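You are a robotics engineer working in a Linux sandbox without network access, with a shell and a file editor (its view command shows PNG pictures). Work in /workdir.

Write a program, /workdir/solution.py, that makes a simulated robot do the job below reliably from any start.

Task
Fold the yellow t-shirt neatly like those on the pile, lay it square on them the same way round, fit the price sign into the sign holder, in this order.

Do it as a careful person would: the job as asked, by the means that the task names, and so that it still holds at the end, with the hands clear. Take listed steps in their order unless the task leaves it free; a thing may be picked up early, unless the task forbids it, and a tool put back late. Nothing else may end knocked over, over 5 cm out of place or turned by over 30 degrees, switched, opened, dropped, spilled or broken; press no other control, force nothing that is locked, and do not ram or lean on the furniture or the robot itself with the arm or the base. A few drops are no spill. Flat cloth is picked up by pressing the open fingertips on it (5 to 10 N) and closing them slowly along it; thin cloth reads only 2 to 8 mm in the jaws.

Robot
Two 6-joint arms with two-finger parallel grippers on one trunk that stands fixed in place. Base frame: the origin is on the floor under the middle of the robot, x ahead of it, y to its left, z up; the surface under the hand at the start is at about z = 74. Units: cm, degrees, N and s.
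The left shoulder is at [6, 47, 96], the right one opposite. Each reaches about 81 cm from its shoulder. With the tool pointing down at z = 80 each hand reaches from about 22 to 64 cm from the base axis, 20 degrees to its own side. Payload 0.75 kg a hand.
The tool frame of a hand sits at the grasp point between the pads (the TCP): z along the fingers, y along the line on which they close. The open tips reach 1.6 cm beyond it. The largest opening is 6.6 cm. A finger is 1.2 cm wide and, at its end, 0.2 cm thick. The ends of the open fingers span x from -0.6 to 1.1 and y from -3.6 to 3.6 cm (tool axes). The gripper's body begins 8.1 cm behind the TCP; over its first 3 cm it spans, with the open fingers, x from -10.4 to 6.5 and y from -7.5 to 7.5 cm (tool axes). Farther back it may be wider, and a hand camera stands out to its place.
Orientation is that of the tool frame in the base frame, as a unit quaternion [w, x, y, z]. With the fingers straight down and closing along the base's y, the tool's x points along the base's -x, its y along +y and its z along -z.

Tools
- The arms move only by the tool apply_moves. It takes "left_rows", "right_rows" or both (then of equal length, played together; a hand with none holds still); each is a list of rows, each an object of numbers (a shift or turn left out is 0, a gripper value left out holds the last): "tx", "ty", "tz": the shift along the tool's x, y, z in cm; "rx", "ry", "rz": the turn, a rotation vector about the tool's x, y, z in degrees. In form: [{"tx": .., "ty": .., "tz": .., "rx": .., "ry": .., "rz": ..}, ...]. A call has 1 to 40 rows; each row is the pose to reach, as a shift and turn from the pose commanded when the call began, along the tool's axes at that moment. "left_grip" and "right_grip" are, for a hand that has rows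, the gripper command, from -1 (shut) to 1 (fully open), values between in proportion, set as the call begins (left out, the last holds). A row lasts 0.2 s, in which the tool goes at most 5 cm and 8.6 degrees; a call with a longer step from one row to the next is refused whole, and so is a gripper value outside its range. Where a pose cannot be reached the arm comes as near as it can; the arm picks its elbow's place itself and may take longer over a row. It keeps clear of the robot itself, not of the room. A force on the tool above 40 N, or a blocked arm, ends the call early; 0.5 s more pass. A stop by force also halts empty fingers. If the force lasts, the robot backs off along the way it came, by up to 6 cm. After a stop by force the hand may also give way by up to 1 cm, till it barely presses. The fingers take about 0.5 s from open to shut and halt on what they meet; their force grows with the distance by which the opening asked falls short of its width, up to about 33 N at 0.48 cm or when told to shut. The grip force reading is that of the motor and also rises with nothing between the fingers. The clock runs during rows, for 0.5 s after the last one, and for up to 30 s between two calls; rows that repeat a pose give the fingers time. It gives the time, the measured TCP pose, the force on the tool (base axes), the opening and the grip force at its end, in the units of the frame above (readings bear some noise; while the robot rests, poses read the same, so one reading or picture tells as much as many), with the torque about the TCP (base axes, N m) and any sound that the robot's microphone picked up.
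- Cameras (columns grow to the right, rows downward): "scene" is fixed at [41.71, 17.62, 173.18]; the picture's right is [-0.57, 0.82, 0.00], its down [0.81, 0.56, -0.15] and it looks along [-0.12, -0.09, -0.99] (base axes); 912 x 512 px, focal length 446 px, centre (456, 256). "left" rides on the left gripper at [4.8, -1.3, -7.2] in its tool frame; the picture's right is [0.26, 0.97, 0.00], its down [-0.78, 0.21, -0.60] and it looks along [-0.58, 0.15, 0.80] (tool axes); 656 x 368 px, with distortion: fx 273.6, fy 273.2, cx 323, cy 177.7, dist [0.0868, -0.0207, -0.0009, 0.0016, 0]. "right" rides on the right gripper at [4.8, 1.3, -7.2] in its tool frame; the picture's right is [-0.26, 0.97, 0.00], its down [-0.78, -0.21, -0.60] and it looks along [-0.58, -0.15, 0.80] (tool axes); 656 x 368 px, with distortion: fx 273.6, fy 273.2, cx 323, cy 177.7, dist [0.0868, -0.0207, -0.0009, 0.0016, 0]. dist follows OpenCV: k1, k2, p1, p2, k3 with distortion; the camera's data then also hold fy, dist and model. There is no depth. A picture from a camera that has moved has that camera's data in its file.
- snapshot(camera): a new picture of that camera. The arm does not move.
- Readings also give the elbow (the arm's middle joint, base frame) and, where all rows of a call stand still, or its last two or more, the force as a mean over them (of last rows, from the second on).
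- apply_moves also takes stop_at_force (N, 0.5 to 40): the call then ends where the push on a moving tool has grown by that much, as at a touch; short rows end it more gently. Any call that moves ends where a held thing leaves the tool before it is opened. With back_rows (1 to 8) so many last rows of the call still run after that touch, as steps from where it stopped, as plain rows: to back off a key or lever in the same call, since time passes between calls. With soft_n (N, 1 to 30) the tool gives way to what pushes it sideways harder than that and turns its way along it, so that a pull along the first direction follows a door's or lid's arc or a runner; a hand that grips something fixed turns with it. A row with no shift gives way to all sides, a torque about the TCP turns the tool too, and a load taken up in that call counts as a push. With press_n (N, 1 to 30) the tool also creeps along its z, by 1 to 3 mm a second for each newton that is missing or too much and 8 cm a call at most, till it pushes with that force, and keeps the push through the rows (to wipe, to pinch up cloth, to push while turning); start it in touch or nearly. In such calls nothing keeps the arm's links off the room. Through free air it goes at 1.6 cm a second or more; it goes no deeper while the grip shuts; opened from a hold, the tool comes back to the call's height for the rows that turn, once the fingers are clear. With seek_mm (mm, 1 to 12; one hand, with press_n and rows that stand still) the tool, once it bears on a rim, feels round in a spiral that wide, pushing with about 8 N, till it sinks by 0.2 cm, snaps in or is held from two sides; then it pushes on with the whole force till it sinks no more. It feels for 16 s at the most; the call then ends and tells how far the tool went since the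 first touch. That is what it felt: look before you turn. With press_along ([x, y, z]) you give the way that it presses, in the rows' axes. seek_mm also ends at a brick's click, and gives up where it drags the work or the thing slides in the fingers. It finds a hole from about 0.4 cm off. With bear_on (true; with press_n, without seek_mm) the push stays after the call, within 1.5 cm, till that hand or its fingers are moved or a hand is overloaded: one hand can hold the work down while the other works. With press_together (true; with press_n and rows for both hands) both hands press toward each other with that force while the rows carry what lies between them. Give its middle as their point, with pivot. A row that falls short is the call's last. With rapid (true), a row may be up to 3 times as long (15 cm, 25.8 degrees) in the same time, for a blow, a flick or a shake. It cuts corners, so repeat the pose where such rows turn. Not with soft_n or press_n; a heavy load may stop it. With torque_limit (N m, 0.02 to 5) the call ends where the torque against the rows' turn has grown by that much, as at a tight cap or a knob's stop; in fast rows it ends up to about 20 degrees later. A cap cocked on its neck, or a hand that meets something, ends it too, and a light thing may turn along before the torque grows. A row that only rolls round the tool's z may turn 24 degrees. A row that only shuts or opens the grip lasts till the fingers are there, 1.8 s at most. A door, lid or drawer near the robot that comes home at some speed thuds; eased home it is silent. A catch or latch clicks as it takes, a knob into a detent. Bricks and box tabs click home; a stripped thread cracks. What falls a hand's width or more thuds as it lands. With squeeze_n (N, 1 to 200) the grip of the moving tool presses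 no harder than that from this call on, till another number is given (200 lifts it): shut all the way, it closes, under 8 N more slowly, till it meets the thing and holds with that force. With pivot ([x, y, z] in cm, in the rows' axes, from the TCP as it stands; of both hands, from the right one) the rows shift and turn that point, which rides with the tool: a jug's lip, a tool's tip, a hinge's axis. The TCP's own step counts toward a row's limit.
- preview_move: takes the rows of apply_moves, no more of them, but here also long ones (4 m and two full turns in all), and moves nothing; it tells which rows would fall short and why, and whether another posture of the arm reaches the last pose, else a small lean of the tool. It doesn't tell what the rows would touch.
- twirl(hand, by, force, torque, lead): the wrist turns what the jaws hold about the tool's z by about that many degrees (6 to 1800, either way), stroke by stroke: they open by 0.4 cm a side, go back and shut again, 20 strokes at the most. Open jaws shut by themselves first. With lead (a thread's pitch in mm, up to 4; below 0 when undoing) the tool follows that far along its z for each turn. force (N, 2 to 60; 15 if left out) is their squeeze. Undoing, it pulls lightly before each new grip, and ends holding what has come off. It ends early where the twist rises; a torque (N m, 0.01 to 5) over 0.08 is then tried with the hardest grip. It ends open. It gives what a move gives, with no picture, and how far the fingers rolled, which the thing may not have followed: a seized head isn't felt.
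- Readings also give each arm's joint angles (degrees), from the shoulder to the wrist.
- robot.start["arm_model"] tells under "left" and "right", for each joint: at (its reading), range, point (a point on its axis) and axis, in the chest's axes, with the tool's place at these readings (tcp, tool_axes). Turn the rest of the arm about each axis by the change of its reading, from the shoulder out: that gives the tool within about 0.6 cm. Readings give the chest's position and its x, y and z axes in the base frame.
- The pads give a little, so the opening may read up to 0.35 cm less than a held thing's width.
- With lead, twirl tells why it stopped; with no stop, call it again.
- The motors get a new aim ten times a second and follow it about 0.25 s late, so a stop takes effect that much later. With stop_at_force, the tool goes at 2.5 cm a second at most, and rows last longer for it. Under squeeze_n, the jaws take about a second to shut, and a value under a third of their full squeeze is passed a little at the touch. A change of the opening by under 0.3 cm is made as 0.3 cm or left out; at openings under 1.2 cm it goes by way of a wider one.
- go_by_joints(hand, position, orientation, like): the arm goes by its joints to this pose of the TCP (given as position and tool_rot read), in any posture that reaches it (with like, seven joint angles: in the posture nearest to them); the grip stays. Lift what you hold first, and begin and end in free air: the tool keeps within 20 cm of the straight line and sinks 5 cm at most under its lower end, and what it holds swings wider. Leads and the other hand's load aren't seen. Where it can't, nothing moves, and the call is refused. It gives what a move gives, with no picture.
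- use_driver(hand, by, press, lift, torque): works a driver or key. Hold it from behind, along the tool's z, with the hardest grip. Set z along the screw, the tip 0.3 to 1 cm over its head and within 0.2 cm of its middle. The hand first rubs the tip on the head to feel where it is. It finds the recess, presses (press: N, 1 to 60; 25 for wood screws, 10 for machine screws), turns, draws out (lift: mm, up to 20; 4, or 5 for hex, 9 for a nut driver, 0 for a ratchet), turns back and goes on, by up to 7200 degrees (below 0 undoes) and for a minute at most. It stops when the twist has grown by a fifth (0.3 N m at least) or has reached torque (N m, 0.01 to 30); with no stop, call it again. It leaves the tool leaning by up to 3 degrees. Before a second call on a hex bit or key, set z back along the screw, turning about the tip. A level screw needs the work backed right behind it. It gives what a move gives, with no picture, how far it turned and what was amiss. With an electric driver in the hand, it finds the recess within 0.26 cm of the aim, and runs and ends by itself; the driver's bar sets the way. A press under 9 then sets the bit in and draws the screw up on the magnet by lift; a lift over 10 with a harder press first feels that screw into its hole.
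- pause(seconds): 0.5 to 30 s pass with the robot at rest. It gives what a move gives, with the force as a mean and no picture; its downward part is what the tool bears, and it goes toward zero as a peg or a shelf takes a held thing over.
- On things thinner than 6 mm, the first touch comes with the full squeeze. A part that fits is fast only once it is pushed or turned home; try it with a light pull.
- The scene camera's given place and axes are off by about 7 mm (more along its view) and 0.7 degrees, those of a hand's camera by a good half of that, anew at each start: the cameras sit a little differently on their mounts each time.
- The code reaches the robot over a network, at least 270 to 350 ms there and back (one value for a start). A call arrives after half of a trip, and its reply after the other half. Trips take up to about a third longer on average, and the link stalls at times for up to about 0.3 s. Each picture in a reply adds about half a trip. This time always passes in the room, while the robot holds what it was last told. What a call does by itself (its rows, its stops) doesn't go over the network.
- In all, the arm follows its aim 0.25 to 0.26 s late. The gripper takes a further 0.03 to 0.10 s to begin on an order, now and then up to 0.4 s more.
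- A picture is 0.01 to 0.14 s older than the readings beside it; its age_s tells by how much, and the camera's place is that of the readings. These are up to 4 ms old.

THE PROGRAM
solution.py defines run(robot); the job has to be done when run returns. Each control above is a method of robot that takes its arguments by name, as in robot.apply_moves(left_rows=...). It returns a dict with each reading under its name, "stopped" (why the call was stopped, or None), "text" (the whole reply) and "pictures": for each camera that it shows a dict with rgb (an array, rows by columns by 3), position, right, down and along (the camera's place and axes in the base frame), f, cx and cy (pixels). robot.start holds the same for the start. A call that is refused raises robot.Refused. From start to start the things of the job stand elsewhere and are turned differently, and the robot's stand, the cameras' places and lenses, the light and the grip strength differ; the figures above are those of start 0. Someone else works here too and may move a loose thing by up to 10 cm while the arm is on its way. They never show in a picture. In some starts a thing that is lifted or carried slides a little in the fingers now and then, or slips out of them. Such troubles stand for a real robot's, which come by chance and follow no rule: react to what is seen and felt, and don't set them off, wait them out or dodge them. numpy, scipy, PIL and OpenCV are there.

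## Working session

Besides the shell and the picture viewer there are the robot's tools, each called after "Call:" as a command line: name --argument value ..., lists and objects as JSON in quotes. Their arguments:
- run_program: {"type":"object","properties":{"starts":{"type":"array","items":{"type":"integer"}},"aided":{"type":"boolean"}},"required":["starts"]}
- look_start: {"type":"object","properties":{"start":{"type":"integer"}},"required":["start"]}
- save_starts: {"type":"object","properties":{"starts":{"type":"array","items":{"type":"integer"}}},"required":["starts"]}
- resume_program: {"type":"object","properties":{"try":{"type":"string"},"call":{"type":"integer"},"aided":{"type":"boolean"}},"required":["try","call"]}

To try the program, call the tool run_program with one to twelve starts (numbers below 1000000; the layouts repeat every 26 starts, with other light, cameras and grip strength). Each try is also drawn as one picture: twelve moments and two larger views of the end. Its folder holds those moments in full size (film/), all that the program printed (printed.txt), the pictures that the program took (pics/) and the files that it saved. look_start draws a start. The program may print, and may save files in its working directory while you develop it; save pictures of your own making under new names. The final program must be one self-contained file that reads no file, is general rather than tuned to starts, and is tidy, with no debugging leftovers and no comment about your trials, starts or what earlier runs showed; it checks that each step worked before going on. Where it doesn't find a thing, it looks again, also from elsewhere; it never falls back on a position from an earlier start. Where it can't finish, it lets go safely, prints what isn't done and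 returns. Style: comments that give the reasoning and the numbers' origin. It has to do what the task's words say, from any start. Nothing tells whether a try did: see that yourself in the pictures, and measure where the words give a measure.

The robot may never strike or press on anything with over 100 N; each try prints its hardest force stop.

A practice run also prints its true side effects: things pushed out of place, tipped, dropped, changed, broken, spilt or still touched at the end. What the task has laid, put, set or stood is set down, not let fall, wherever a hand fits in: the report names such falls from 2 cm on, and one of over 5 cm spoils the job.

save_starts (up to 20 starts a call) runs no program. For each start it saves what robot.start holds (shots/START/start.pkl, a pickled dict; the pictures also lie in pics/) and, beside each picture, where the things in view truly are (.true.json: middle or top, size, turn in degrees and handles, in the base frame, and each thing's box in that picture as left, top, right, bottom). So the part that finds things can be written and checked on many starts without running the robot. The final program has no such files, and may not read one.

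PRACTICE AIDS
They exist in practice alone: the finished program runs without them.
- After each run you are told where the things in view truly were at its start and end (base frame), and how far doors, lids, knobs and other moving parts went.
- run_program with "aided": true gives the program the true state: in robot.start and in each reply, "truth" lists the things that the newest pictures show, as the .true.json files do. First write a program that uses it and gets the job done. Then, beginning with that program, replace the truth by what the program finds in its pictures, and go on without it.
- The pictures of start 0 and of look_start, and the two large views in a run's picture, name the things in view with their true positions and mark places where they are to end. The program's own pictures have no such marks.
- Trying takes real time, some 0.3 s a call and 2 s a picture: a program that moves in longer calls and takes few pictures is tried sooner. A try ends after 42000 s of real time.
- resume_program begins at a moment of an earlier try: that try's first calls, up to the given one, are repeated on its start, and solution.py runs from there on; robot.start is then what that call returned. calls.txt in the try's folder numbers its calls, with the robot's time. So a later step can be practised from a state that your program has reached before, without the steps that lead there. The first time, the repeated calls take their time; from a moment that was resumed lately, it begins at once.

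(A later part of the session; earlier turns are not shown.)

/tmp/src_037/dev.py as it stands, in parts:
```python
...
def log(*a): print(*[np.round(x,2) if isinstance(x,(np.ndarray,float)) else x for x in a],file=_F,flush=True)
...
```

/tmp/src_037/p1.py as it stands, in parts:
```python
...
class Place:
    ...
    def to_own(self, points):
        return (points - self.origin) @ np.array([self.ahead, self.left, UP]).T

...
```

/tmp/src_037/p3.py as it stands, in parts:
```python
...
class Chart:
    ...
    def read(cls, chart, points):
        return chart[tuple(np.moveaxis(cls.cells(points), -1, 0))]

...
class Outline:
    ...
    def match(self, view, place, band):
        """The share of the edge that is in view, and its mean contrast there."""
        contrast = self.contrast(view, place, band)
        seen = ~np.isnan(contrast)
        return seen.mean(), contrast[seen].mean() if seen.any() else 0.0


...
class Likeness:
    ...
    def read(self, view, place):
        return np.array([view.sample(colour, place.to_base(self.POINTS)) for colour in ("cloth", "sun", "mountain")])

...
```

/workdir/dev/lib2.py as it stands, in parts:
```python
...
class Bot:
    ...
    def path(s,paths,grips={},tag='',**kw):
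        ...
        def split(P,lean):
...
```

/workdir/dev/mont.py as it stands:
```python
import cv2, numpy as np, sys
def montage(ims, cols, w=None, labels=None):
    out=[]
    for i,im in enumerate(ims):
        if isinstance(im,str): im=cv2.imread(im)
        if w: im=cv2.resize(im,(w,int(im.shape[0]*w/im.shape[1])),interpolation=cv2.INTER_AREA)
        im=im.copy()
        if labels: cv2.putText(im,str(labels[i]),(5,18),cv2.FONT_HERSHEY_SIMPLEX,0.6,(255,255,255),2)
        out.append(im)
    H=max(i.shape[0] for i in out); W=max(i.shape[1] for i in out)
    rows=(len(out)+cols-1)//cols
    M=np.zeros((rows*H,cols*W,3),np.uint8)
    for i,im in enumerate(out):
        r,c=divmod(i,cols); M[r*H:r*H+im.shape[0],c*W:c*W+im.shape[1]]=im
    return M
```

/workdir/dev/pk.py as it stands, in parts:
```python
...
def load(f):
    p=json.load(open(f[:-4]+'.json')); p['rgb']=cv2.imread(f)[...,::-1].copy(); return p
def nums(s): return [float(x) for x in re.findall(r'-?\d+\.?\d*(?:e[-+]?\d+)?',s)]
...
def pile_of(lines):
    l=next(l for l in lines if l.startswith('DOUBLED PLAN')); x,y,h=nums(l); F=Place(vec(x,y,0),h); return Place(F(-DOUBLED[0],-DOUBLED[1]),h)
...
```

View /workdir/view/a.jpg

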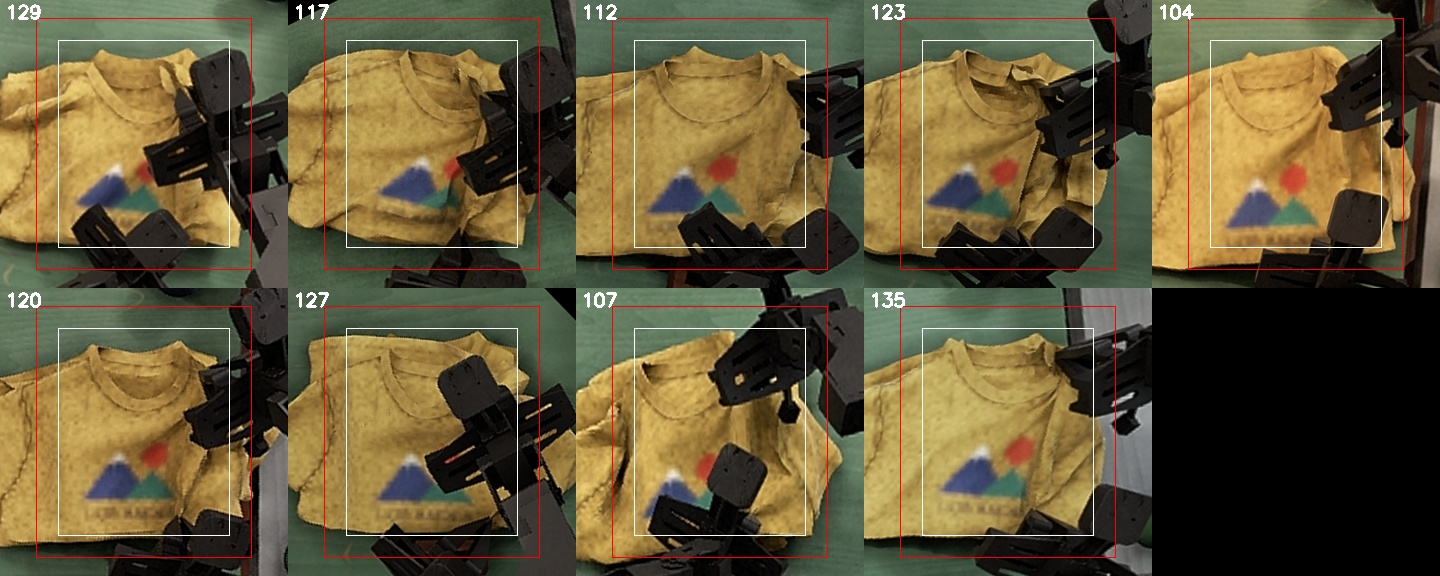

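```bash
cd /workdir && cat > dev/dq.py <<'E'
import sys,glob,re,pickle; sys.path.insert(0,'/workdir/dev')
from pk import *
def quad(P,t):
    c=P.to_own(np.array(t['corners']))[:,:2]; return c[np.argsort(np.arctan2(c[:,1],c[:,0]))]
f=lambda a:' '.join('%5.1f'%x for x in np.ravel(a))
for run in sys.argv[1:]:
  for d in sorted(glob.glob(f'/workdir/runs/{run}_start*')):
    lines=open(d+'/log.txt').read().split('\n'); S={s['n']:s for s in pickle.load(open(d+'/snaps.pkl','rb'))}
    try: P=pile_of(lines); i=next(i for i,l in enumerate(lines) if l.startswith('HELD AT'))
    except StopIteration: continue
    def snap(i0,step):
        while 0<=i0<len(lines):
            m=re.match(r'  snap (\d+) scene',lines[i0])
            if m and 'yellow t-shirt' in S[int(m[1])]['truth']: return S[int(m[1])]['truth']['yellow t-shirt'][0]
            i0+=step
    D=snap(i,-1); j=next((j for j,l in enumerate(lines) if l.startswith(('HELD0','STATE laid'))),None)
    if j is None: continue
    K=snap(j,-1); own=lambda t:P.to_own(np.array(t['own_corners']+[t['neck']]))[:,:2]
    o=own(D); k=own(K); q=quad(P,K); Hm=own(snap(next(j for j,l in enumerate(lines) if l.startswith('HEM')),-1))
    print(run,d.split('start')[1].rjust(3),'D hemL',f(o[0]),'hemR',f(o[1]),'slL',f(o[3]),'neck',f(o[4]),'q',f(quad(P,D)[[0,3]]),'| K NL',f(q[3]),'FL',f(q[2]),'NR',f(q[0][0]),'neck',f(k[4]),'hemL',f(k[0][0]),'slL',f(k[3][0]),sum(l.startswith('HEM') for l in lines),'%.1f'%nums(lines[i])[0],'%.0f'%P.heading)
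E
python3 dev/dq.py 035 036 038
```

```text
035  53 D hemL   6.5  11.5 hemR   7.8 -14.5 slL  -3.8  18.6 neck   6.7   2.2 q -11.1 -12.1 -10.6  18.7 | K NL  -7.2  10.2 FL  12.0  10.1 NR  -7.4 neck  11.0   1.4 hemL  11.8 slL  -2.1 1 5.7 7
035  55 D hemL   6.0  19.7 hemR  10.2 -10.3 slL   1.0  22.1 neck   8.8   2.3 q  -8.9 -14.6 -11.7  16.6 | K NL -11.3   8.0 FL   9.1   8.3 NR -10.3 neck   9.0  -0.6 hemL   6.5 slL   0.1 2 3.0 9
035  61 D hemL   7.7  19.0 hemR   9.5 -10.6 slL  -3.8  23.1 neck   7.7   5.0 q -11.4 -12.0 -11.8  18.2 | K NL -11.2   8.3 FL   8.4  10.2 NR  -6.7 neck   9.9   1.4 hemL   9.1 slL  -1.4 1 4.4 7
035  64 D hemL   5.4  14.9 hemR   9.1 -11.4 slL  -3.7  21.7 neck   8.0   4.5 q -11.1 -12.4  -9.8  21.6 | K NL -12.6   7.0 FL   9.9   8.3 NR  -8.9 neck   9.0   1.3 hemL   8.7 slL  -2.9 2 3.9 8
035  65 D hemL   7.7  18.2 hemR   9.9 -10.9 slL   0.1  22.0 neck   8.5   1.3 q -11.9 -12.6 -11.4  15.9 | K NL -11.4   6.2 FL   9.1   8.5 NR -10.3 neck   9.3  -0.5 hemL   7.2 slL   1.7 1 3.3 -11
035  66 D hemL   8.0  19.0 hemR   9.6  -9.9 slL  -2.4  25.2 neck   9.9   5.9 q -10.8 -10.4 -11.4  18.2 | K NL -14.1   7.8 FL   6.5  10.0 NR -10.8 neck   8.8   1.7 hemL   6.1 slL  -1.1 1 2.4 -1
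035  68 D hemL   9.2  17.5 hemR   9.3 -10.8 slL  -3.1  19.1 neck   3.7   5.3 q -11.3 -12.5 -10.8  17.9 | K NL -11.8   9.2 FL   7.9   9.8 NR -10.8 neck   6.3   3.1 hemL   8.9 slL  -5.5 1 3.2 0
035  70 D hemL   9.0  16.1 hemR   9.3 -10.6 slL   1.6  18.6 neck   8.4   2.4 q  -8.7 -15.4 -11.2  17.3 | K NL -12.0   5.6 FL   8.7   8.9 NR -10.9 neck   8.2  -0.2 hemL   8.7 slL  -0.8 1 2.7 -11
035  71 D hemL   5.4  17.4 hemR   9.2 -10.5 slL  -0.3  23.6 neck   9.8   4.9 q -11.0 -11.3 -10.5  18.6 | K NL -13.2   9.3 FL   7.1   9.6 NR -10.9 neck   8.6   0.8 hemL   5.6 slL  -4.3 1 2.2 6
035  73 D hemL   7.2  20.4 hemR   9.1 -10.4 slL   2.2  22.0 neck   9.1   4.2 q -11.7 -11.6 -11.8  18.8 | K NL -13.6   6.3 FL   7.5   7.9 NR -11.0 neck   8.9   0.1 hemL   4.5 slL  -1.1 1 2.3 -7
035  77 D hemL   7.4  15.7 hemR   9.2 -10.9 slL  -3.1  20.7 neck   8.1   5.0 q -11.5 -12.0 -11.5  17.5 | K NL -12.7   9.1 FL   9.1   9.6 NR  -8.1 neck   9.5   0.8 hemL   7.8 slL  -4.1 1 3.5 7
036  54 D hemL  10.4  17.8 hemR  10.6 -10.8 slL -10.1  22.0 neck   3.1   7.5 q -10.7 -11.1 -12.0  21.6 | K NL -13.4   8.8 FL  10.2   8.7 NR  -9.1 neck   5.8   3.9 hemL   8.6 slL  -4.2 1 4.8 1
036  60 D hemL   9.2  17.3 hemR   8.8 -10.1 slL  -2.0  18.5 neck   7.3   6.1 q -10.9 -11.8 -10.3  20.1 | K NL -13.2   9.1 FL   9.9   9.3 NR -10.5 neck   7.4   3.1 hemL   8.9 slL  -6.2 1 4.2 6
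036  70 D hemL  10.0  18.4 hemR  11.0  -9.5 slL   2.1  18.9 neck   8.9   1.8 q  -9.4 -13.8 -10.9  16.5 | K NL -10.8   4.0 FL  12.0   9.5 NR  -8.5 neck   9.6   0.4 hemL  12.4 slL   0.1 1 4.0 -11
036  79 D hemL   8.4  17.7 hemR  10.1 -10.3 slL  -3.3  22.1 neck   6.2   5.5 q -11.7 -11.9 -10.9  19.7 | K NL -10.2   7.5 FL   9.6   8.3 NR -10.0 neck   8.1   0.9 hemL  10.3 slL  -1.0 1 6.6 7
036  80 D hemL   7.4  16.5 hemR   7.1 -10.6 slL  -2.0  23.1 neck   9.9   3.8 q -11.1 -11.9  -9.6  18.9 | K NL -10.3   8.4 FL  11.0   7.6 NR  -9.2 neck  10.4  -0.2 hemL   9.0 slL  -1.9 1 3.5 0
036  81 D hemL   7.3  18.8 hemR  10.6  -9.7 slL  -1.5  13.9 neck   7.7   5.9 q -11.2 -11.6 -12.6  15.1 | K NL -12.9   7.3 FL   9.6   7.7 NR  -9.8 neck   7.8   0.9 hemL   8.0 slL  -3.8 1 5.0 8
036  86 D hemL   9.4  18.7 hemR   9.2 -10.7 slL  -3.0  23.8 neck   8.7   5.6 q -11.4 -11.0 -11.7  19.5 | K NL  -9.3   9.0 FL  10.4   6.7 NR  -8.9 neck   8.7   1.0 hemL   9.5 slL  -4.8 2 2.6 9
036  91 D hemL   8.9  16.9 hemR  10.2 -11.0 slL   0.5  20.6 neck   8.8   1.8 q  -8.6 -14.9 -11.2  17.3 | K NL  -9.3   5.1 FL  10.6   6.8 NR  -9.2 neck   9.8  -1.5 hemL   9.1 slL   1.5 1 3.5 -12
036  94 D hemL   8.8  18.2 hemR   9.2 -11.0 slL   0.7  22.2 neck   9.5   4.6 q -11.2 -11.4 -10.8  19.7 | K NL -12.3   7.6 FL   9.0   8.4 NR -10.7 neck   9.3  -0.4 hemL   8.4 slL  -0.3 1 2.2 -0
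038 104 D hemL   7.5  15.0 hemR   9.8 -11.1 slL  -3.0  20.3 neck   8.2   4.7 q -11.3 -11.9 -11.5  18.9 | K NL -11.3   7.8 FL  10.5   8.5 NR -10.6 neck   8.9   1.2 hemL   9.0 slL  -0.9 1 3.0 5
038 107 D hemL   4.5  16.2 hemR   9.6 -10.3 slL  -1.7  20.8 neck   7.6   5.8 q -11.7 -11.0 -11.4  19.4 | K NL -13.0   7.7 FL   9.5   8.5 NR -11.2 neck   7.7   1.1 hemL   8.3 slL  -4.1 1 4.2 6
038 112 D hemL   7.9  19.2 hemR   9.3 -11.3 slL   0.4  24.1 neck   9.8   4.4 q -11.2 -11.5 -11.8  19.0 | K NL -12.9   9.8 FL   7.3   9.5 NR  -9.2 neck   9.4   1.7 hemL   6.0 slL  -3.2 1 2.8 10
038 117 D hemL   6.8  12.3 hemR   9.7  -9.9 slL   0.7  20.9 neck  10.5   1.6 q -11.2 -12.1 -10.2  16.7 | K NL  -9.9   6.3 FL  10.1   8.8 NR -10.2 neck  10.1  -0.5 hemL   8.7 slL   1.1 1 2.3 -11
038 120 D hemL   8.0  18.2 hemR   9.3 -11.0 slL   2.3  23.2 neck   9.7   2.5 q  -8.1 -15.3 -11.4  18.0 | K NL -13.2   8.3 FL   7.6   8.6 NR -10.5 neck   9.4   0.8 hemL   5.2 slL  -0.1 1 2.4 0
038 123 D hemL   6.5   9.7 hemR   9.0  -8.9 slL   2.3  22.6 neck  10.4   2.6 q -11.7  -9.8 -10.0  18.5 | K NL  -9.1   8.2 FL  12.2   6.2 NR -10.7 neck  11.2  -1.3 hemL   8.3 slL  -0.8 1 3.1 8
038 127 D hemL   8.9  16.3 hemR   9.7  -9.4 slL   0.9  20.9 neck   8.3   2.5 q -11.3 -12.0 -10.6  17.0 | K NL -11.5   9.2 FL  11.5   8.6 NR -10.2 neck   9.2   1.4 hemL   9.4 slL  -1.2 1 3.3 -1
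038 129 D hemL   7.3  17.4 hemR  10.0 -11.0 slL  -1.5  22.2 neck   8.0   4.8 q -11.6 -11.9 -11.9  17.7 | K NL -11.5  10.1 FL   9.7  10.2 NR  -9.7 neck   9.6   1.5 hemL   9.0 slL  -0.8 2 3.2 12
038 135 D hemL   4.8  17.6 hemR   8.9 -11.4 slL   0.8  24.4 neck   8.7   3.1 q -11.9 -11.7 -11.6  18.2 | K NL -12.7   7.2 FL   7.8  10.2 NR -10.8 neck   8.4  -0.5 hemL   7.8 slL   0.2 1 2.3 -5
```

```bash
cd /workdir && for n in 117 112; do echo "== $n"; grep -E '^(CAL|FLAT|DOUBLED)' runs/038_start$n/log.txt | cut -c1-200; awk '/^DOUBLED PLAN/{f=1} f{print} /^HELD0/{exit}' runs/038_start$n/log.txt | grep -vE 'snap|PEEK|park|DISTURBED|hover' | cut -c1-190 | sed 's/ w=[0-9]*//'; done
```

```text
== 117
CAL 7 [-0.36 -0.29 -0.37] [-0.35  0.53  0.08] [-0.44  1.38  0.01  0.14] [ 0.25 -0.81  0.08 -0.07]
FLAT PLAN (43.1 35.0 h-65.0)
FLAT (52.5 14.8 h-65.0) (43.9 36.3 h-70.2) 1.0 0.66640526 1.0 [25.8   1.23 26.83  2.75]
DOUBLED PLAN (46.0 0.7 h-11.3)
DOUBLED (46.0 0.7 h-11.3) (45.8 1.9 h-14.0) [-0.5   1.11] -4.57 1.0 0.7509647
DOUBLED PLAN (46.0 0.7 h-11.3)
[101 carry t=207.7] l [ 66.9  14.3 108. ] e[ 0.4 -0.1 -3. ] F[-3  1 -2] o0.19 g32.4 q[38  1 50 48] | r [ 40.5   5.2 110.6] e[ 0.1  0.1 -2.5] F[-2 -5 -4] o0.29 g33.1 q[40  1 68 36] 
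[102 carry t=211.3] l [ 74.2   9.5 107.9] e[ 0.2 -0.  -1.8] F[-6  3 -1] o0.18 g33.1 q[ 29   1  13 108] | r [ 68.3 -17.8 109.9] e[ 0.   0.1 -1.6] F[-7 -4 -4] o0.29 g33.2 q[ 37   1  50 
[103 carry t=212.9] l [ 74.1   9.5 102.2] e[ 0.1 -0.  -1.4] F[-4  3  0] o0.19 g33.2 q[ 33   1  15 108] | r [ 68.3 -17.8 103.9] e[-0.   0.  -1.7] F[-6 -3 -1] o0.29 g32.9 q[ 38   1  54 
   miss [ 1.46 -0.79  0.13] [ 1.01  0.51 -1.45]
[104 carry t=214.5] l [72.4 10.2 96.6] e[-0.  -0.  -0.8] F[0 0 1] o0.18 g32.8 q[ 35   2  27 108] | r [ 67.2 -18.3  99.4] e[-0.  -0.  -1.5] F[-8 -4 -3] o0.29 g33.1 q[ 36   1  60 -54] 
   miss [-0.28  0.09  0.11] [-0.2  -0.11 -0.1 ]
[105 carry t=216.3] l [66.7 11.3 90.3] e[-0.1  0.2 -2.6] F[-4  2  0] o0.19 g33.2 q[ 34   2  52 109] | r [ 61.6 -17.2  93.1] e[-0.  -0.2 -3.6] F[7 3 0] o0.29 g32.9 q[ 65   1  45 -50] 
   miss [-0.45  0.37 -2.66] [-0.06 -0.14 -2.46]
[106 carry t=217.9] l [59.5 12.4 85.1] e[-0.4  0.2 -3.5] F[ 6 -4 -1] o0.19 g33.4 q[ 68   2  35 110] | r [ 54.3 -15.7  88.7] e[-0.  -0.2 -3.1] F[ 6  4 -1] o0.29 g33.3 q[ 87   1  30 -46
   miss [-0.37  0.06 -1.46] [-0.06 -0.   -0.38]
[107 carry t=219.6] l [53.5 13.8 80.9] e[-0.5  0.3 -2.9] F[ 4 -3 -3] o0.19 g33.3 q[ 89   1  20 110] | r [ 47.7 -14.6  83.3] e[-0.4 -0.4 -2.6] F[ 4  2 -2] o0.29 g33.1 q[103   2  16 -41
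   miss [-0.11  0.05 -0.16] [-0.39 -0.1  -0.2 ]
[108 carry t=220.9] l [51.1 14.4 79.1] e[-0.5  0.4 -2.8] F[ 4 -2 -2] o0.19 g32.9 q[ 96   1  14 110] | r [ 45.8 -14.   82.3] e[-0.2 -0.3 -1.9] F[ 4  3 -2] o0.29 g32.8 q[106   2  14 -40
   miss [-0.07  0.14 -0.21] [0.2  0.1  0.44]
[109 carry t=222.2] l [49.  14.8 78.6] e[-0.5  0.6 -2.7] F[ 4 -2 -3] o0.19 g33.2 q[100   2  12 110] | r [ 43.3 -13.8  80.8] e[-0.3 -0.5 -2.3] F[ 4  3 -3] o0.29 g32.8 q[109   1  13 -37
   miss [-0.04  0.14 -0.27] [-0.2  -0.17 -0.56]
[110 leave_fold t=223.7] l [49.  14.8 78.6] e[-0.6  0.5 -2.7] F[ 3 -2 -2] o2.5 g0.1 q[100   2  13 109] | r [ 43.3 -13.8  80.8] e[-0.4 -0.4 -2.3] F[ 2  1 -2] o2.48 g0.1 q[109   1  13 -
[111 leave_fold t=225.1] l [45.6 15.5 79.8] e[-0.5  0.5 -2.4] F[ 4 -2 -2] o2.5 g0.0 q[108  -6  10 119] | r [ 39.9 -13.   81.8] e[-0.3 -0.4 -2.2] F[ 3  4 -2] o2.48 g0.0 q[113 -10  13 -
[112 release t=226.1] l [45.6 15.5 79.8] e[-0.5  0.6 -2.4] F[ 3 -2 -2] o2.5 g0.0 q[108  -6  10 119] | r [ 39.9 -13.1  81.8] e[-0.3 -0.5 -2.2] F[ 3  3 -2] o2.48 g0.0 q[114 -10  13 -22]
[113 release t=227.5] l [45.8 15.2 88.3] e[-0.3  0.3 -2.9] F[ 0 -1 -2] o2.5 g0.1 q[105  -2  24 115] | r [ 39.7 -13.1  90.2] e[-0.5 -0.5 -2.7] F[-1  0 -1] o2.48 g0.0 q[110  -4  27 -29]
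DOUBLED (46.0 0.7 h-11.3) (45.8 1.9 h-14.0) [-0.5   1.11] -4.57 1.0 0.7509647
[120 pinch t=242.3] r [ 62.1 -11.1  81.9] e[-0.1 -0.1 -0.6] F[2 1 2] o6.58 g0.1 q[ 58 -11  36  28] | l [45.1 -5.3 81.9] e[ 0.1  0.2 -0.3] F[ 1 -1  0] o3.98 g0.1 q[ 69 -46  29  66] 
[121 pinch t=243.8] r [ 62.2 -10.9  80.5] e[ 0.  -0.2  0.1] F[-3 -2  6] o6.58 g0.0 q[ 58 -12  33  29] | l [45.2 -5.4 80.2] e[0.2 0.3 0.1] F[-4  7  8] o4.0 g0.1 q[ 69 -49  28  70] 
[122 pinch t=245.7] r [ 62.2 -10.9  80.5] e[ 0.1 -0.1  0.1] F[-1 -2  8] o6.58 g0.2 q[ 58 -12  33  29] 
[123 pinch t=248.4] r [ 62.2 -10.6  80.4] e[-0.1  0.3 -0.1] F[-6 -3  8] o1.33 g0.0 q[ 58 -12  33  29] 
[124 shut_on_cloth t=249.9] r [ 62.1 -10.4  80.4] e[-0.   0.2  0.3] F[-3 -1 10] o0.42 g33.3 q[ 58 -12  32  30] 
GRIP right [(0.42, 33.3)]
[125 pinch t=251.8] l [45.2 -5.5 80.2] e[0.2 0.2 0. ] F[-2  3  8] o3.98 g0.1 q[ 69 -50  28  70] 
[126 pinch t=253.4] l [45.3 -5.4 80.2] e[0.1 0.  0. ] F[0 4 8] o1.17 g2.1 q[ 69 -50  28  70] 
[127 shut_on_cloth t=254.9] l [45.4 -5.4 80.2] e[0.  0.  0.3] F[-1  4 10] o0.22 g33.5 q[ 68 -50  28  70] 
GRIP left [(0.22, 33.5)]
HELD AT [ 2.31 -7.67 79.2 ] [19.62 -7.25 79.07]
[128 carry t=256.9] r [ 59.9 -10.3  86.1] e[-0.3 -0.2 -3.9] F[ 6  5 -2] o0.38 g33.0 q[ 60 -11  42  29] 
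HEM 14.19 6.88 0.38 [-2.24  0.26  6.09]
[130 carry t=259.4] l [46.  -6.  88.4] e[-0.5  0.1 -4. ] F[ 5 -6 -1] o0.22 g33.1 q[73  2 18 24] | r [62.5 -9.9 90.9] e[-0.5  0.  -1.6] F[-7 -4 -2] o0.38 g33.0 q[49  0 48 18] 
[131 carry t=262.7] l [ 48.1  -8.1 119.8] e[ 0.8  0.3 -1.9] F[-2  6 -6] o0.22 g32.4 q[37  2 38 24] | r [ 64.6 -10.8 115.6] e[ 0.6  1.  -3.9] F[-3 -1 -1] o0.38 g32.9 q[36  1 46 16] 
[132 carry t=264.0] l [ 47.7  -8.3 116.2] e[ 0.5  0.1 -1.5] F[-4  7 -4] o0.22 g33.4 q[36  2 44 24] | r [ 64.2 -11.2 113.4] e[ 0.2  0.5 -2.1] F[-5 -2 -3] o0.38 g33.1 q[38  1 49 16] 
   miss [ 1.37 -1.05 -0.89] [ 1.38  1.24 -1.7 ]
[134 carry t=265.9] l [ 46.1  -7.5 113. ] e[ 0.4 -0.1 -1. ] F[ 3 -1  1] o0.22 g33.1 q[37  2 53 24] | r [ 62.6 -12.6 111.1] e[ 0.1  0.4 -1.4] F[-9 -3 -5] o0.38 g32.9 q[36  1 60 15] 
   miss [-0.26 -0.06  0.12] [-0.31 -0.23  0.33]
[136 carry t=267.9] l [ 46.8  -4.6 105.5] e[ 0.1 -0.5 -3.8] F[ 6 -6  1] o0.22 g32.8 q[56  2 44 23] | r [ 63.5  -9.6 106.8] e[-0.   0.1 -1.1] F[0 1 2] o0.38 g32.6 q[39  0 52 17] 
   miss [-0.24 -0.29 -2.98] [-0.1  -0.3   0.54]
[138 carry t=270.0] l [ 48.    0.2 103.8] e[ 0.2 -0.2 -3.7] F[ 5 -5  0] o0.22 g33.0 q[70  2 36 18] | r [ 64.3  -5.2 101.5] e[-0.2 -0.1 -1.8] F[-8 -5 -1] o0.38 g33.3 q[35  0 46 20] 
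   miss [ 0.11  0.34 -0.35] [-0.15 -0.09 -0.46]
[140 carry t=272.0] l [48.6  4.2 99.5] e[-0.  -0.2 -3.3] F[ 6 -4 -1] o0.22 g32.6 q[84  2 26 16] | r [65.4 -0.8 97.5] e[-0.2 -0.1 -2. ] F[-8 -5 -1] o0.38 g33.1 q[35  1 30 22] 
   miss [-0.17 -0.03 -0.2 ] [0.05 0.18 0.3 ]
[142 carry t=274.1] l [49.4  8.4 94.7] e[-0.2 -0.1 -3. ] F[ 5 -4 -2] o0.22 g33.0 q[96  2 15 12] | r [66.1  3.  92.4] e[-0.2 -0.  -2. ] F[-7 -4  1] o0.38 g32.9 q[31  0 15 24] 
   miss [-0.07  0.2  -0.  ] [0.04 0.14 0.45]
[144 carry t=275.7] l [49.4  8.4 94.6] e[-0.3  0.2 -3.1] F[ 4 -1 -2] o0.22 g32.8 q[96  3 15 12] | r [66.1  3.  91.9] e[-0.2  0.2 -2.1] F[2 3 2] o0.38 g33.0 q[32  0 14 25] 
   miss [-0.1   0.25 -0.05] [ 0.    0.18 -0.09]
[146 carry t=277.4] l [49.1  5.8 95.1] e[-0.1  0.4 -1.5] F[ 0  3 -3] o0.22 g32.6 q[92  2 15 15] | r [65.   0.6 88.3] e[-0.8  0.6 -4.4] F[5 6 0] o0.38 g32.8 q[37  0 22 23] 
   miss [0.1  0.21 1.67] [-0.66  0.28 -2.75]
[148 carry t=279.6] l [47.9  1.9 90.8] e[-0.3  0.6 -1.4] F[0 3 1] o0.22 g33.2 q[88  2 13 18] | r [64.6 -3.9 87.8] e[-0.7  0.1 -5. ] F[-2  0 -2] o0.38 g33.3 q[36  0 40 21] 
   miss [-0.19  0.13  0.2 ] [-0.09 -0.62 -1.08]
[150 carry t=281.8] l [46.  -5.  85.2] e[-0.4  0.3 -1.2] F[-2  3  1] o0.22 g32.7 q[76  1 13 24] | r [62.7 -9.8 83.6] e[-0.8  0.  -4.2] F[7 5 0] o0.38 g32.7 q[50  1 42 18] 
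   miss [-0.24 -0.31  0.45] [-0.23 -0.27 -0.71]
[152 carry t=283.6] l [45.6 -6.9 82.4] e[-0.3  0.5 -1.4] F[-2  4  2] o0.22 g33.5 q[72  2 13 24] | r [ 62.  -12.   81.8] e[-0.9  0.  -4. ] F[ 6  4 -1] o0.38 g32.3 q[59  0 36 17] 
   miss [ 0.04  0.14 -0.04] [-0.09 -0.04 -0.6 ]
[154 carry t=285.0] l [45.6 -7.2 82.6] e[-0.3  0.3 -1.2] F[-1  4  2] o0.22 g32.8 q[71  2 13 24] | r [ 62.1 -12.   81.9] e[-1.  -0.1 -3.9] F[ 1  2 -1] o0.38 g33.6 q[59  0 36 17] 
   miss [ 0.07 -0.15  0.19] [-0.07 -0.12 -0.55]
HELD0
== 112
CAL 7 [ 0.04 -0.02 -0.97] [-0.34  0.15 -0.05] [ 0.8  -2.5  -0.01 -0.01] [ 0.93 -3.16 -0.    0.02]
FLAT PLAN (30.9 24.6 h-20.0)
FLAT (51.7 17.0 h-20.0) (30.1 20.1 h-19.1) 0.78 0.7532081 1.0 [25.47  0.73 26.68  2.45]
DOUBLED PLAN (36.9 -10.2 h9.6)
DOUBLED (36.9 -10.2 h9.6) (36.1 -9.5 h9.4) [-0.68  0.84] -0.38 1.0 0.6806899
DOUBLED PLAN (36.9 -10.2 h9.6)
[91 carry t=181.3] l [ 61.2  23.7 109.4] e[-0.  -0.2 -1. ] F[-6  1 -4] o0.32 g33.2 q[ 51  -3  66 -86] | r [ 52.1  -2.  112.6] e[-0.2  0.2 -0.7] F[-5 -5 -4] o0.23 g32.8 q[ 36   3  65 -
[92 carry t=184.2] l [ 59.6   7.4 107.6] e[-0.1 -0.1 -1.3] F[-7  4 -4] o0.34 g32.8 q[ 38  -3  60 -44] | r [ 64.6 -19.4 110. ] e[ 0.2  0.2 -1.2] F[-2 -1 -1] o0.23 g33.1 q[ 35   3  66 -
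[93 carry t=185.6] l [ 59.7   7.3 101.6] e[-0.  -0.2 -1.3] F[-5  5 -2] o0.32 g33.2 q[ 37  -3  62 -44] | r [ 64.3 -19.6 104.6] e[-0.1  0.1 -0.7] F[1 0 2] o0.23 g33.4 q[ 42   3  64 -74]
   miss [ 0.75 -0.79 -1.4 ] [ 0.74  0.47 -0.94]
[94 carry t=187.0] l [58.7  8.  94.6] e[-0.2 -0.3 -3.7] F[ 7 -5  1] o0.32 g33.3 q[ 52  -3  53 -44] | r [ 63.4 -20.   96.6] e[-0.3  0.2 -3.5] F[7 5 0] o0.23 g33.7 q[ 59   4  51 -75] 
   miss [-0.27  0.03 -2.49] [-0.29  0.07 -2.96]
[95 carry t=188.5] l [53.2  7.1 92.9] e[-0.  -0.1 -3.1] F[ 6 -4  0] o0.32 g33.2 q[ 70  -3  42 -41] | r [ 58.1 -21.4  95.5] e[-0.  -0.1 -2.8] F[4 2 0] o0.23 g32.9 q[ 80   4  41 -74] 
   miss [ 0.18  0.11 -0.13] [ 0.32 -0.21 -0.1 ]
[96 carry t=190.3] l [45.4  6.2 86.7] e[-0.1  0.4 -2.5] F[ 4 -5 -1] o0.32 g33.3 q[ 91  -2  26 -36] | r [ 50.4 -22.6  89. ] e[-0.1 -0.1 -2.3] F[ 4  3 -1] o0.23 g33.0 q[107   4  22 -71]
   miss [-0.19  0.41  0.12] [-0.08 -0.02 -0.03]
[97 carry t=191.9] l [39.2  4.6 82.5] e[ 0.   0.4 -0.9] F[ 1 -3  1] o0.32 g32.8 q[102  -3  13 -29] | r [ 43.8 -23.9  83.8] e[-0.4 -0.3 -1.9] F[ 4  2 -2] o0.23 g32.6 q[121   4  14 -69]
   miss [ 0.11 -0.06  1.48] [-0.43 -0.2   0.2 ]
[98 carry t=193.2] l [36.6  4.  79.9] e[ 0.   0.2 -0.2] F[0 0 1] o0.32 g33.1 q[102  -3  14 -26] | r [ 42.  -24.   82.6] e[-0.2 -0.2 -1.2] F[3 1 0] o0.23 g33.3 q[124   4  13 -67] 
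   miss [-0.09 -0.22  0.53] [0.15 0.07 0.68]
[99 carry t=194.5] l [34.5  3.9 78.9] e[-0.   0.2 -0.1] F[ 1 -2  2] o0.32 g33.3 q[104  -2  14 -25] | r [ 39.6 -24.5  81.2] e[-0.2 -0.3 -1.5] F[ 3  2 -2] o0.23 g32.9 q[126   4  14 -67]
   miss [-0.09  0.02 -0.02] [-0.11 -0.1  -0.3 ]
[100 leave_fold t=195.7] l [34.4  4.  78.8] e[-0.1  0.2 -0.2] F[ 1 -1  1] o2.53 g0.1 q[104  -2  14 -25] | r [ 39.6 -24.5  81.2] e[-0.3 -0.3 -1.5] F[ 1  1 -2] o2.53 g0.1 q[126   3  14 
[101 leave_fold t=197.1] l [30.7  3.8 77.8] e[-0.3  0.6 -2.1] F[ 2 -4 -2] o2.53 g0.1 q[107 -12  14 -11] | r [ 36.4 -25.   82.2] e[-0.  -0.3 -1.3] F[ 3  1 -2] o2.53 g0.1 q[132  -1  13 
[102 release t=198.1] l [30.7  3.8 77.8] e[-0.4  0.6 -2.1] F[ 2 -3 -2] o2.53 g0.0 q[107 -12  14 -11] | r [ 36.2 -25.1  82.2] e[-0.2 -0.3 -1.3] F[ 4  1 -2] o2.53 g0.1 q[133  -1  13 -59
[103 release t=199.5] l [30.8  4.  86.2] e[-0.4  0.7 -2.7] F[ 0  0 -3] o2.53 g0.0 q[105  -8  26 -15] | r [ 35.9 -25.   90.6] e[-0.3 -0.4 -2. ] F[ 0  0 -2] o2.53 g0.0 q[128   1  31 -62
DOUBLED (36.9 -10.2 h9.6) (36.1 -9.5 h9.4) [-0.68  0.84] -0.38 1.0 0.6806899
[110 pinch t=215.2] r [ 56.5 -15.2  82.3] e[-0.2 -0.1 -0.3] F[0 0 1] o6.54 g0.0 q[ 84  28  24 -28] | l [ 38.3 -16.1  81.9] e[ 0.1  0.3 -0.8] F[ 1 -2  2] o4.03 g0.0 q[ 44 -34  37  46] 
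[111 pinch t=216.6] r [ 56.7 -15.2  80.9] e[-0.1 -0.1  0.4] F[-7 -4 11] o6.52 g0.0 q[ 84  30  22 -31] | l [ 38.4 -16.4  80.1] e[ 0.2  0.4 -0.5] F[-3  8  6] o4.05 g0.2 q[ 42 -35  36  4
[112 pinch t=218.4] r [ 56.7 -15.2  80.9] e[-0.1 -0.1  0.4] F[-5 -2  9] o6.5 g0.0 q[ 84  30  22 -30] 
[113 pinch t=220.7] r [ 56.8 -15.2  80.7] e[ 0.  -0.  -0.3] F[-3 -2  7] o1.25 g0.2 q[ 84  30  22 -31] 
[114 shut_on_cloth t=222.2] r [ 56.8 -15.1  80.6] e[0.  0.1 0.3] F[-4 -3 11] o0.53 g7.7 q[ 84  31  22 -31] 
[115 shut_on_cloth t=224.6] r [ 56.9 -15.1  80.7] e[0.1 0.1 0.4] F[1 0 2] o0.67 g0.8 q[ 84  32  22 -32] 
[116 shut_on_cloth t=225.8] r [ 56.9 -15.   80.8] e[0.1 0.1 0.4] F[-1 -1  1] o0.4 g33.0 q[ 84  32  22 -32] 
GRIP right [(0.53, 7.7), (0.4, 33.0)]
[117 pinch t=227.6] l [ 38.5 -16.6  80.1] e[ 0.3  0.3 -0.5] F[-3  8  8] o4.05 g0.7 q[ 42 -36  36  47] 
[118 pinch t=229.7] l [ 38.8 -16.5  80.1] e[ 0.4  0.1 -0. ] F[2 1 7] o1.35 g1.4 q[ 41 -36  36  47] 
[119 shut_on_cloth t=231.2] l [ 38.9 -16.5  80.1] e[0.1 0.  0.3] F[0 3 8] o0.46 g5.6 q[ 41 -36  36  48] 
[120 shut_on_cloth t=232.8] l [ 38.8 -16.5  80.1] e[ 0.  -0.   0.3] F[0 7 8] o0.57 g1.5 q[ 41 -36  36  47] 
[121 shut_on_cloth t=233.8] l [ 38.8 -16.5  80.1] e[ 0.  -0.   0.3] F[-1  7  8] o0.32 g33.4 q[ 41 -36  36  47] 
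GRIP left [(0.46, 5.6), (0.32, 33.4)]
HELD AT [ 2.77 -7.95 78.69] [19.91 -7.73 79.31]
[122 carry t=235.8] r [ 54.4 -15.5  87.3] e[-0.3 -0.2 -3.1] F[ 3  3 -1] o0.38 g32.8 q[ 87  21  31 -20] 
HEM 20.56 6.38 0.38 [-2.26 -0.48  6.94]
[124 carry t=238.5] l [ 39.6 -16.7  88.5] e[-0.1  0.5 -4.3] F[ 4 -2 -2] o0.32 g32.5 q[48 -2 30 21] | r [ 57.  -14.3  90.7] e[-0.3 -0.1 -1.3] F[-6 -4 -2] o0.38 g32.9 q[79  4 34 -7] 
[125 carry t=242.0] l [ 42.3 -18.2 119.7] e[ 1.3  0.5 -2.5] F[ 0  7 -4] o0.32 g33.0 q[33  0 12 19] | r [ 58.8 -14.6 116.6] e[ 0.2  0.8 -2.5] F[-5 -2 -2] o0.38 g32.8 q[39  3 66 -8] 
[126 carry t=243.2] l [ 41.8 -18.6 116.1] e[ 0.8  0.1 -2.1] F[3 1 0] o0.32 g33.1 q[36 -2 16 20] | r [ 58.4 -15.  114.1] e[-0.1  0.3 -0.9] F[-7 -3 -3] o0.38 g32.9 q[36  3 72 -8] 
   miss [ 1.57 -1.32 -0.51] [ 0.74  0.87 -1.37]
[128 carry t=245.4] l [ 40.4 -17.4 110.1] e[ 0.8 -0.2 -4. ] F[ 4 -2 -1] o0.32 g32.5 q[36 -2 34 21] | r [ 58.1 -15.4 109.5] e[ 0.3  0.8 -2.3] F[3 2 2] o0.38 g32.7 q[43  3 72 -8] 
   miss [-0.09 -0.15 -2.51] [ 0.32  0.38 -1.54]
[130 carry t=247.1] l [ 40.  -14.4 107.7] e[ 0.7 -0.6 -4.1] F[ 7 -8  1] o0.32 g33.2 q[39 -2 45 20] | r [ 57.3 -13.1 105.9] e[ 0.3  0.4 -3. ] F[5 4 2] o0.38 g33.2 q[50  3 65 -6] 
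   miss [-0.18 -0.3  -0.62] [-0.07 -0.4  -0.69]
[132 carry t=249.0] l [ 38.9  -9.7 104.1] e[ 0.  -0.4 -3.6] F[ 4 -7  1] o0.32 g32.5 q[61 -2 40 19] | r [ 56.1  -9.  104.2] e[-0.3 -0.1 -1.2] F[-5 -4 -2] o0.38 g32.9 q[50  3 61 -2] 
   miss [-0.67  0.32 -0.06] [-0.55 -0.4   1.97]
[134 carry t=251.2] l [38.5 -5.6 99.8] e[-0.2 -0.4 -3.2] F[ 4 -6 -1] o0.32 g33.2 q[80 -2 27 17] | r [55.9 -4.4 97.9] e[-0.4 -0.2 -1.2] F[-4 -3  0] o0.38 g33.1 q[49  3 55  1] 
   miss [-0.16  0.02  0.09] [-0.15 -0.11  0.12]
[136 carry t=253.1] l [37.8 -1.4 94.8] e[-0.3 -0.1 -2.8] F[ 5 -4 -2] o0.32 g33.3 q[96 -1 15 14] | r [55.4 -0.3 92.6] e[-0.4 -0.2 -1.5] F[-7 -6 -1] o0.38 g32.8 q[44  3 52  4] 
   miss [-0.13  0.36  0.08] [-0.01  0.1  -0.11]
[138 carry t=254.6] l [37.8 -1.4 94.8] e[-0.4  0.3 -2.7] F[ 0  1 -2] o0.32 g32.8 q[96 -1 15 14] | r [55.5 -0.2 92.8] e[-0.3  0.  -1.5] F[-6 -4  0] o0.38 g32.9 q[43  3 52  4] 
   miss [-0.07  0.4   0.17] [0.06 0.23 0.02]
[140 carry t=256.4] l [38.7 -4.1 94.9] e[ 0.   0.7 -1.4] F[-1  6 -1] o0.32 g32.9 q[90 -2 16 15] | r [55.6 -3.  89.2] e[-0.7  0.1 -3.8] F[4 5 1] o0.38 g33.0 q[54  4 46  2] 
   miss [0.42 0.34 1.5 ] [-0.39  0.05 -2.42]
[142 carry t=258.2] l [38.6 -8.4 91. ] e[-0.1  0.7 -1.3] F[ 0  5 -1] o0.32 g33.0 q[81 -1 15 17] | r [56.4 -7.1 88.6] e[-0.7  0.1 -3.7] F[3 4 0] o0.38 g32.8 q[64  3 41 -1] 
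   miss [-0.16 -0.03  0.33] [ 0.03 -0.04 -0.52]
[144 carry t=260.4] l [ 39.1 -15.2  85.3] e[-0.1  0.6 -1.2] F[-2  6  0] o0.32 g32.4 q[60 -3 18 21] | r [ 56.8 -13.9  83.9] e[-0.8  0.1 -3.4] F[ 3  2 -1] o0.38 g32.7 q[80  3 28 -6] 
   miss [-0.09 -0.09  0.56] [-0.07 -0.05 -0.46]
[146 carry t=262.1] l [ 39.4 -17.7  82.5] e[-0.1  0.5 -1.2] F[-1  7  1] o0.32 g32.8 q[48 -2 21 21] | r [ 57.1 -16.4  82.2] e[-0.8  0.2 -3.2] F[ 3  2 -2] o0.38 g33.2 q[84  2 24 -7] 
   miss [ 0.03 -0.11  0.15] [ 0.08  0.   -0.28]
[148 carry t=263.6] l [ 39.4 -17.7  82.4] e[-0.1  0.4 -1.2] F[-1  6  2] o0.32 g33.3 q[47 -2 22 21] | r [ 57.  -16.5  82.1] e[-0.7  0.  -3.2] F[ 3  3 -1] o0.38 g33.4 q[84  2 24 -7] 
   miss [ 0.01 -0.16 -0.01] [ 0.01 -0.15 -0.34]
HELD0
```

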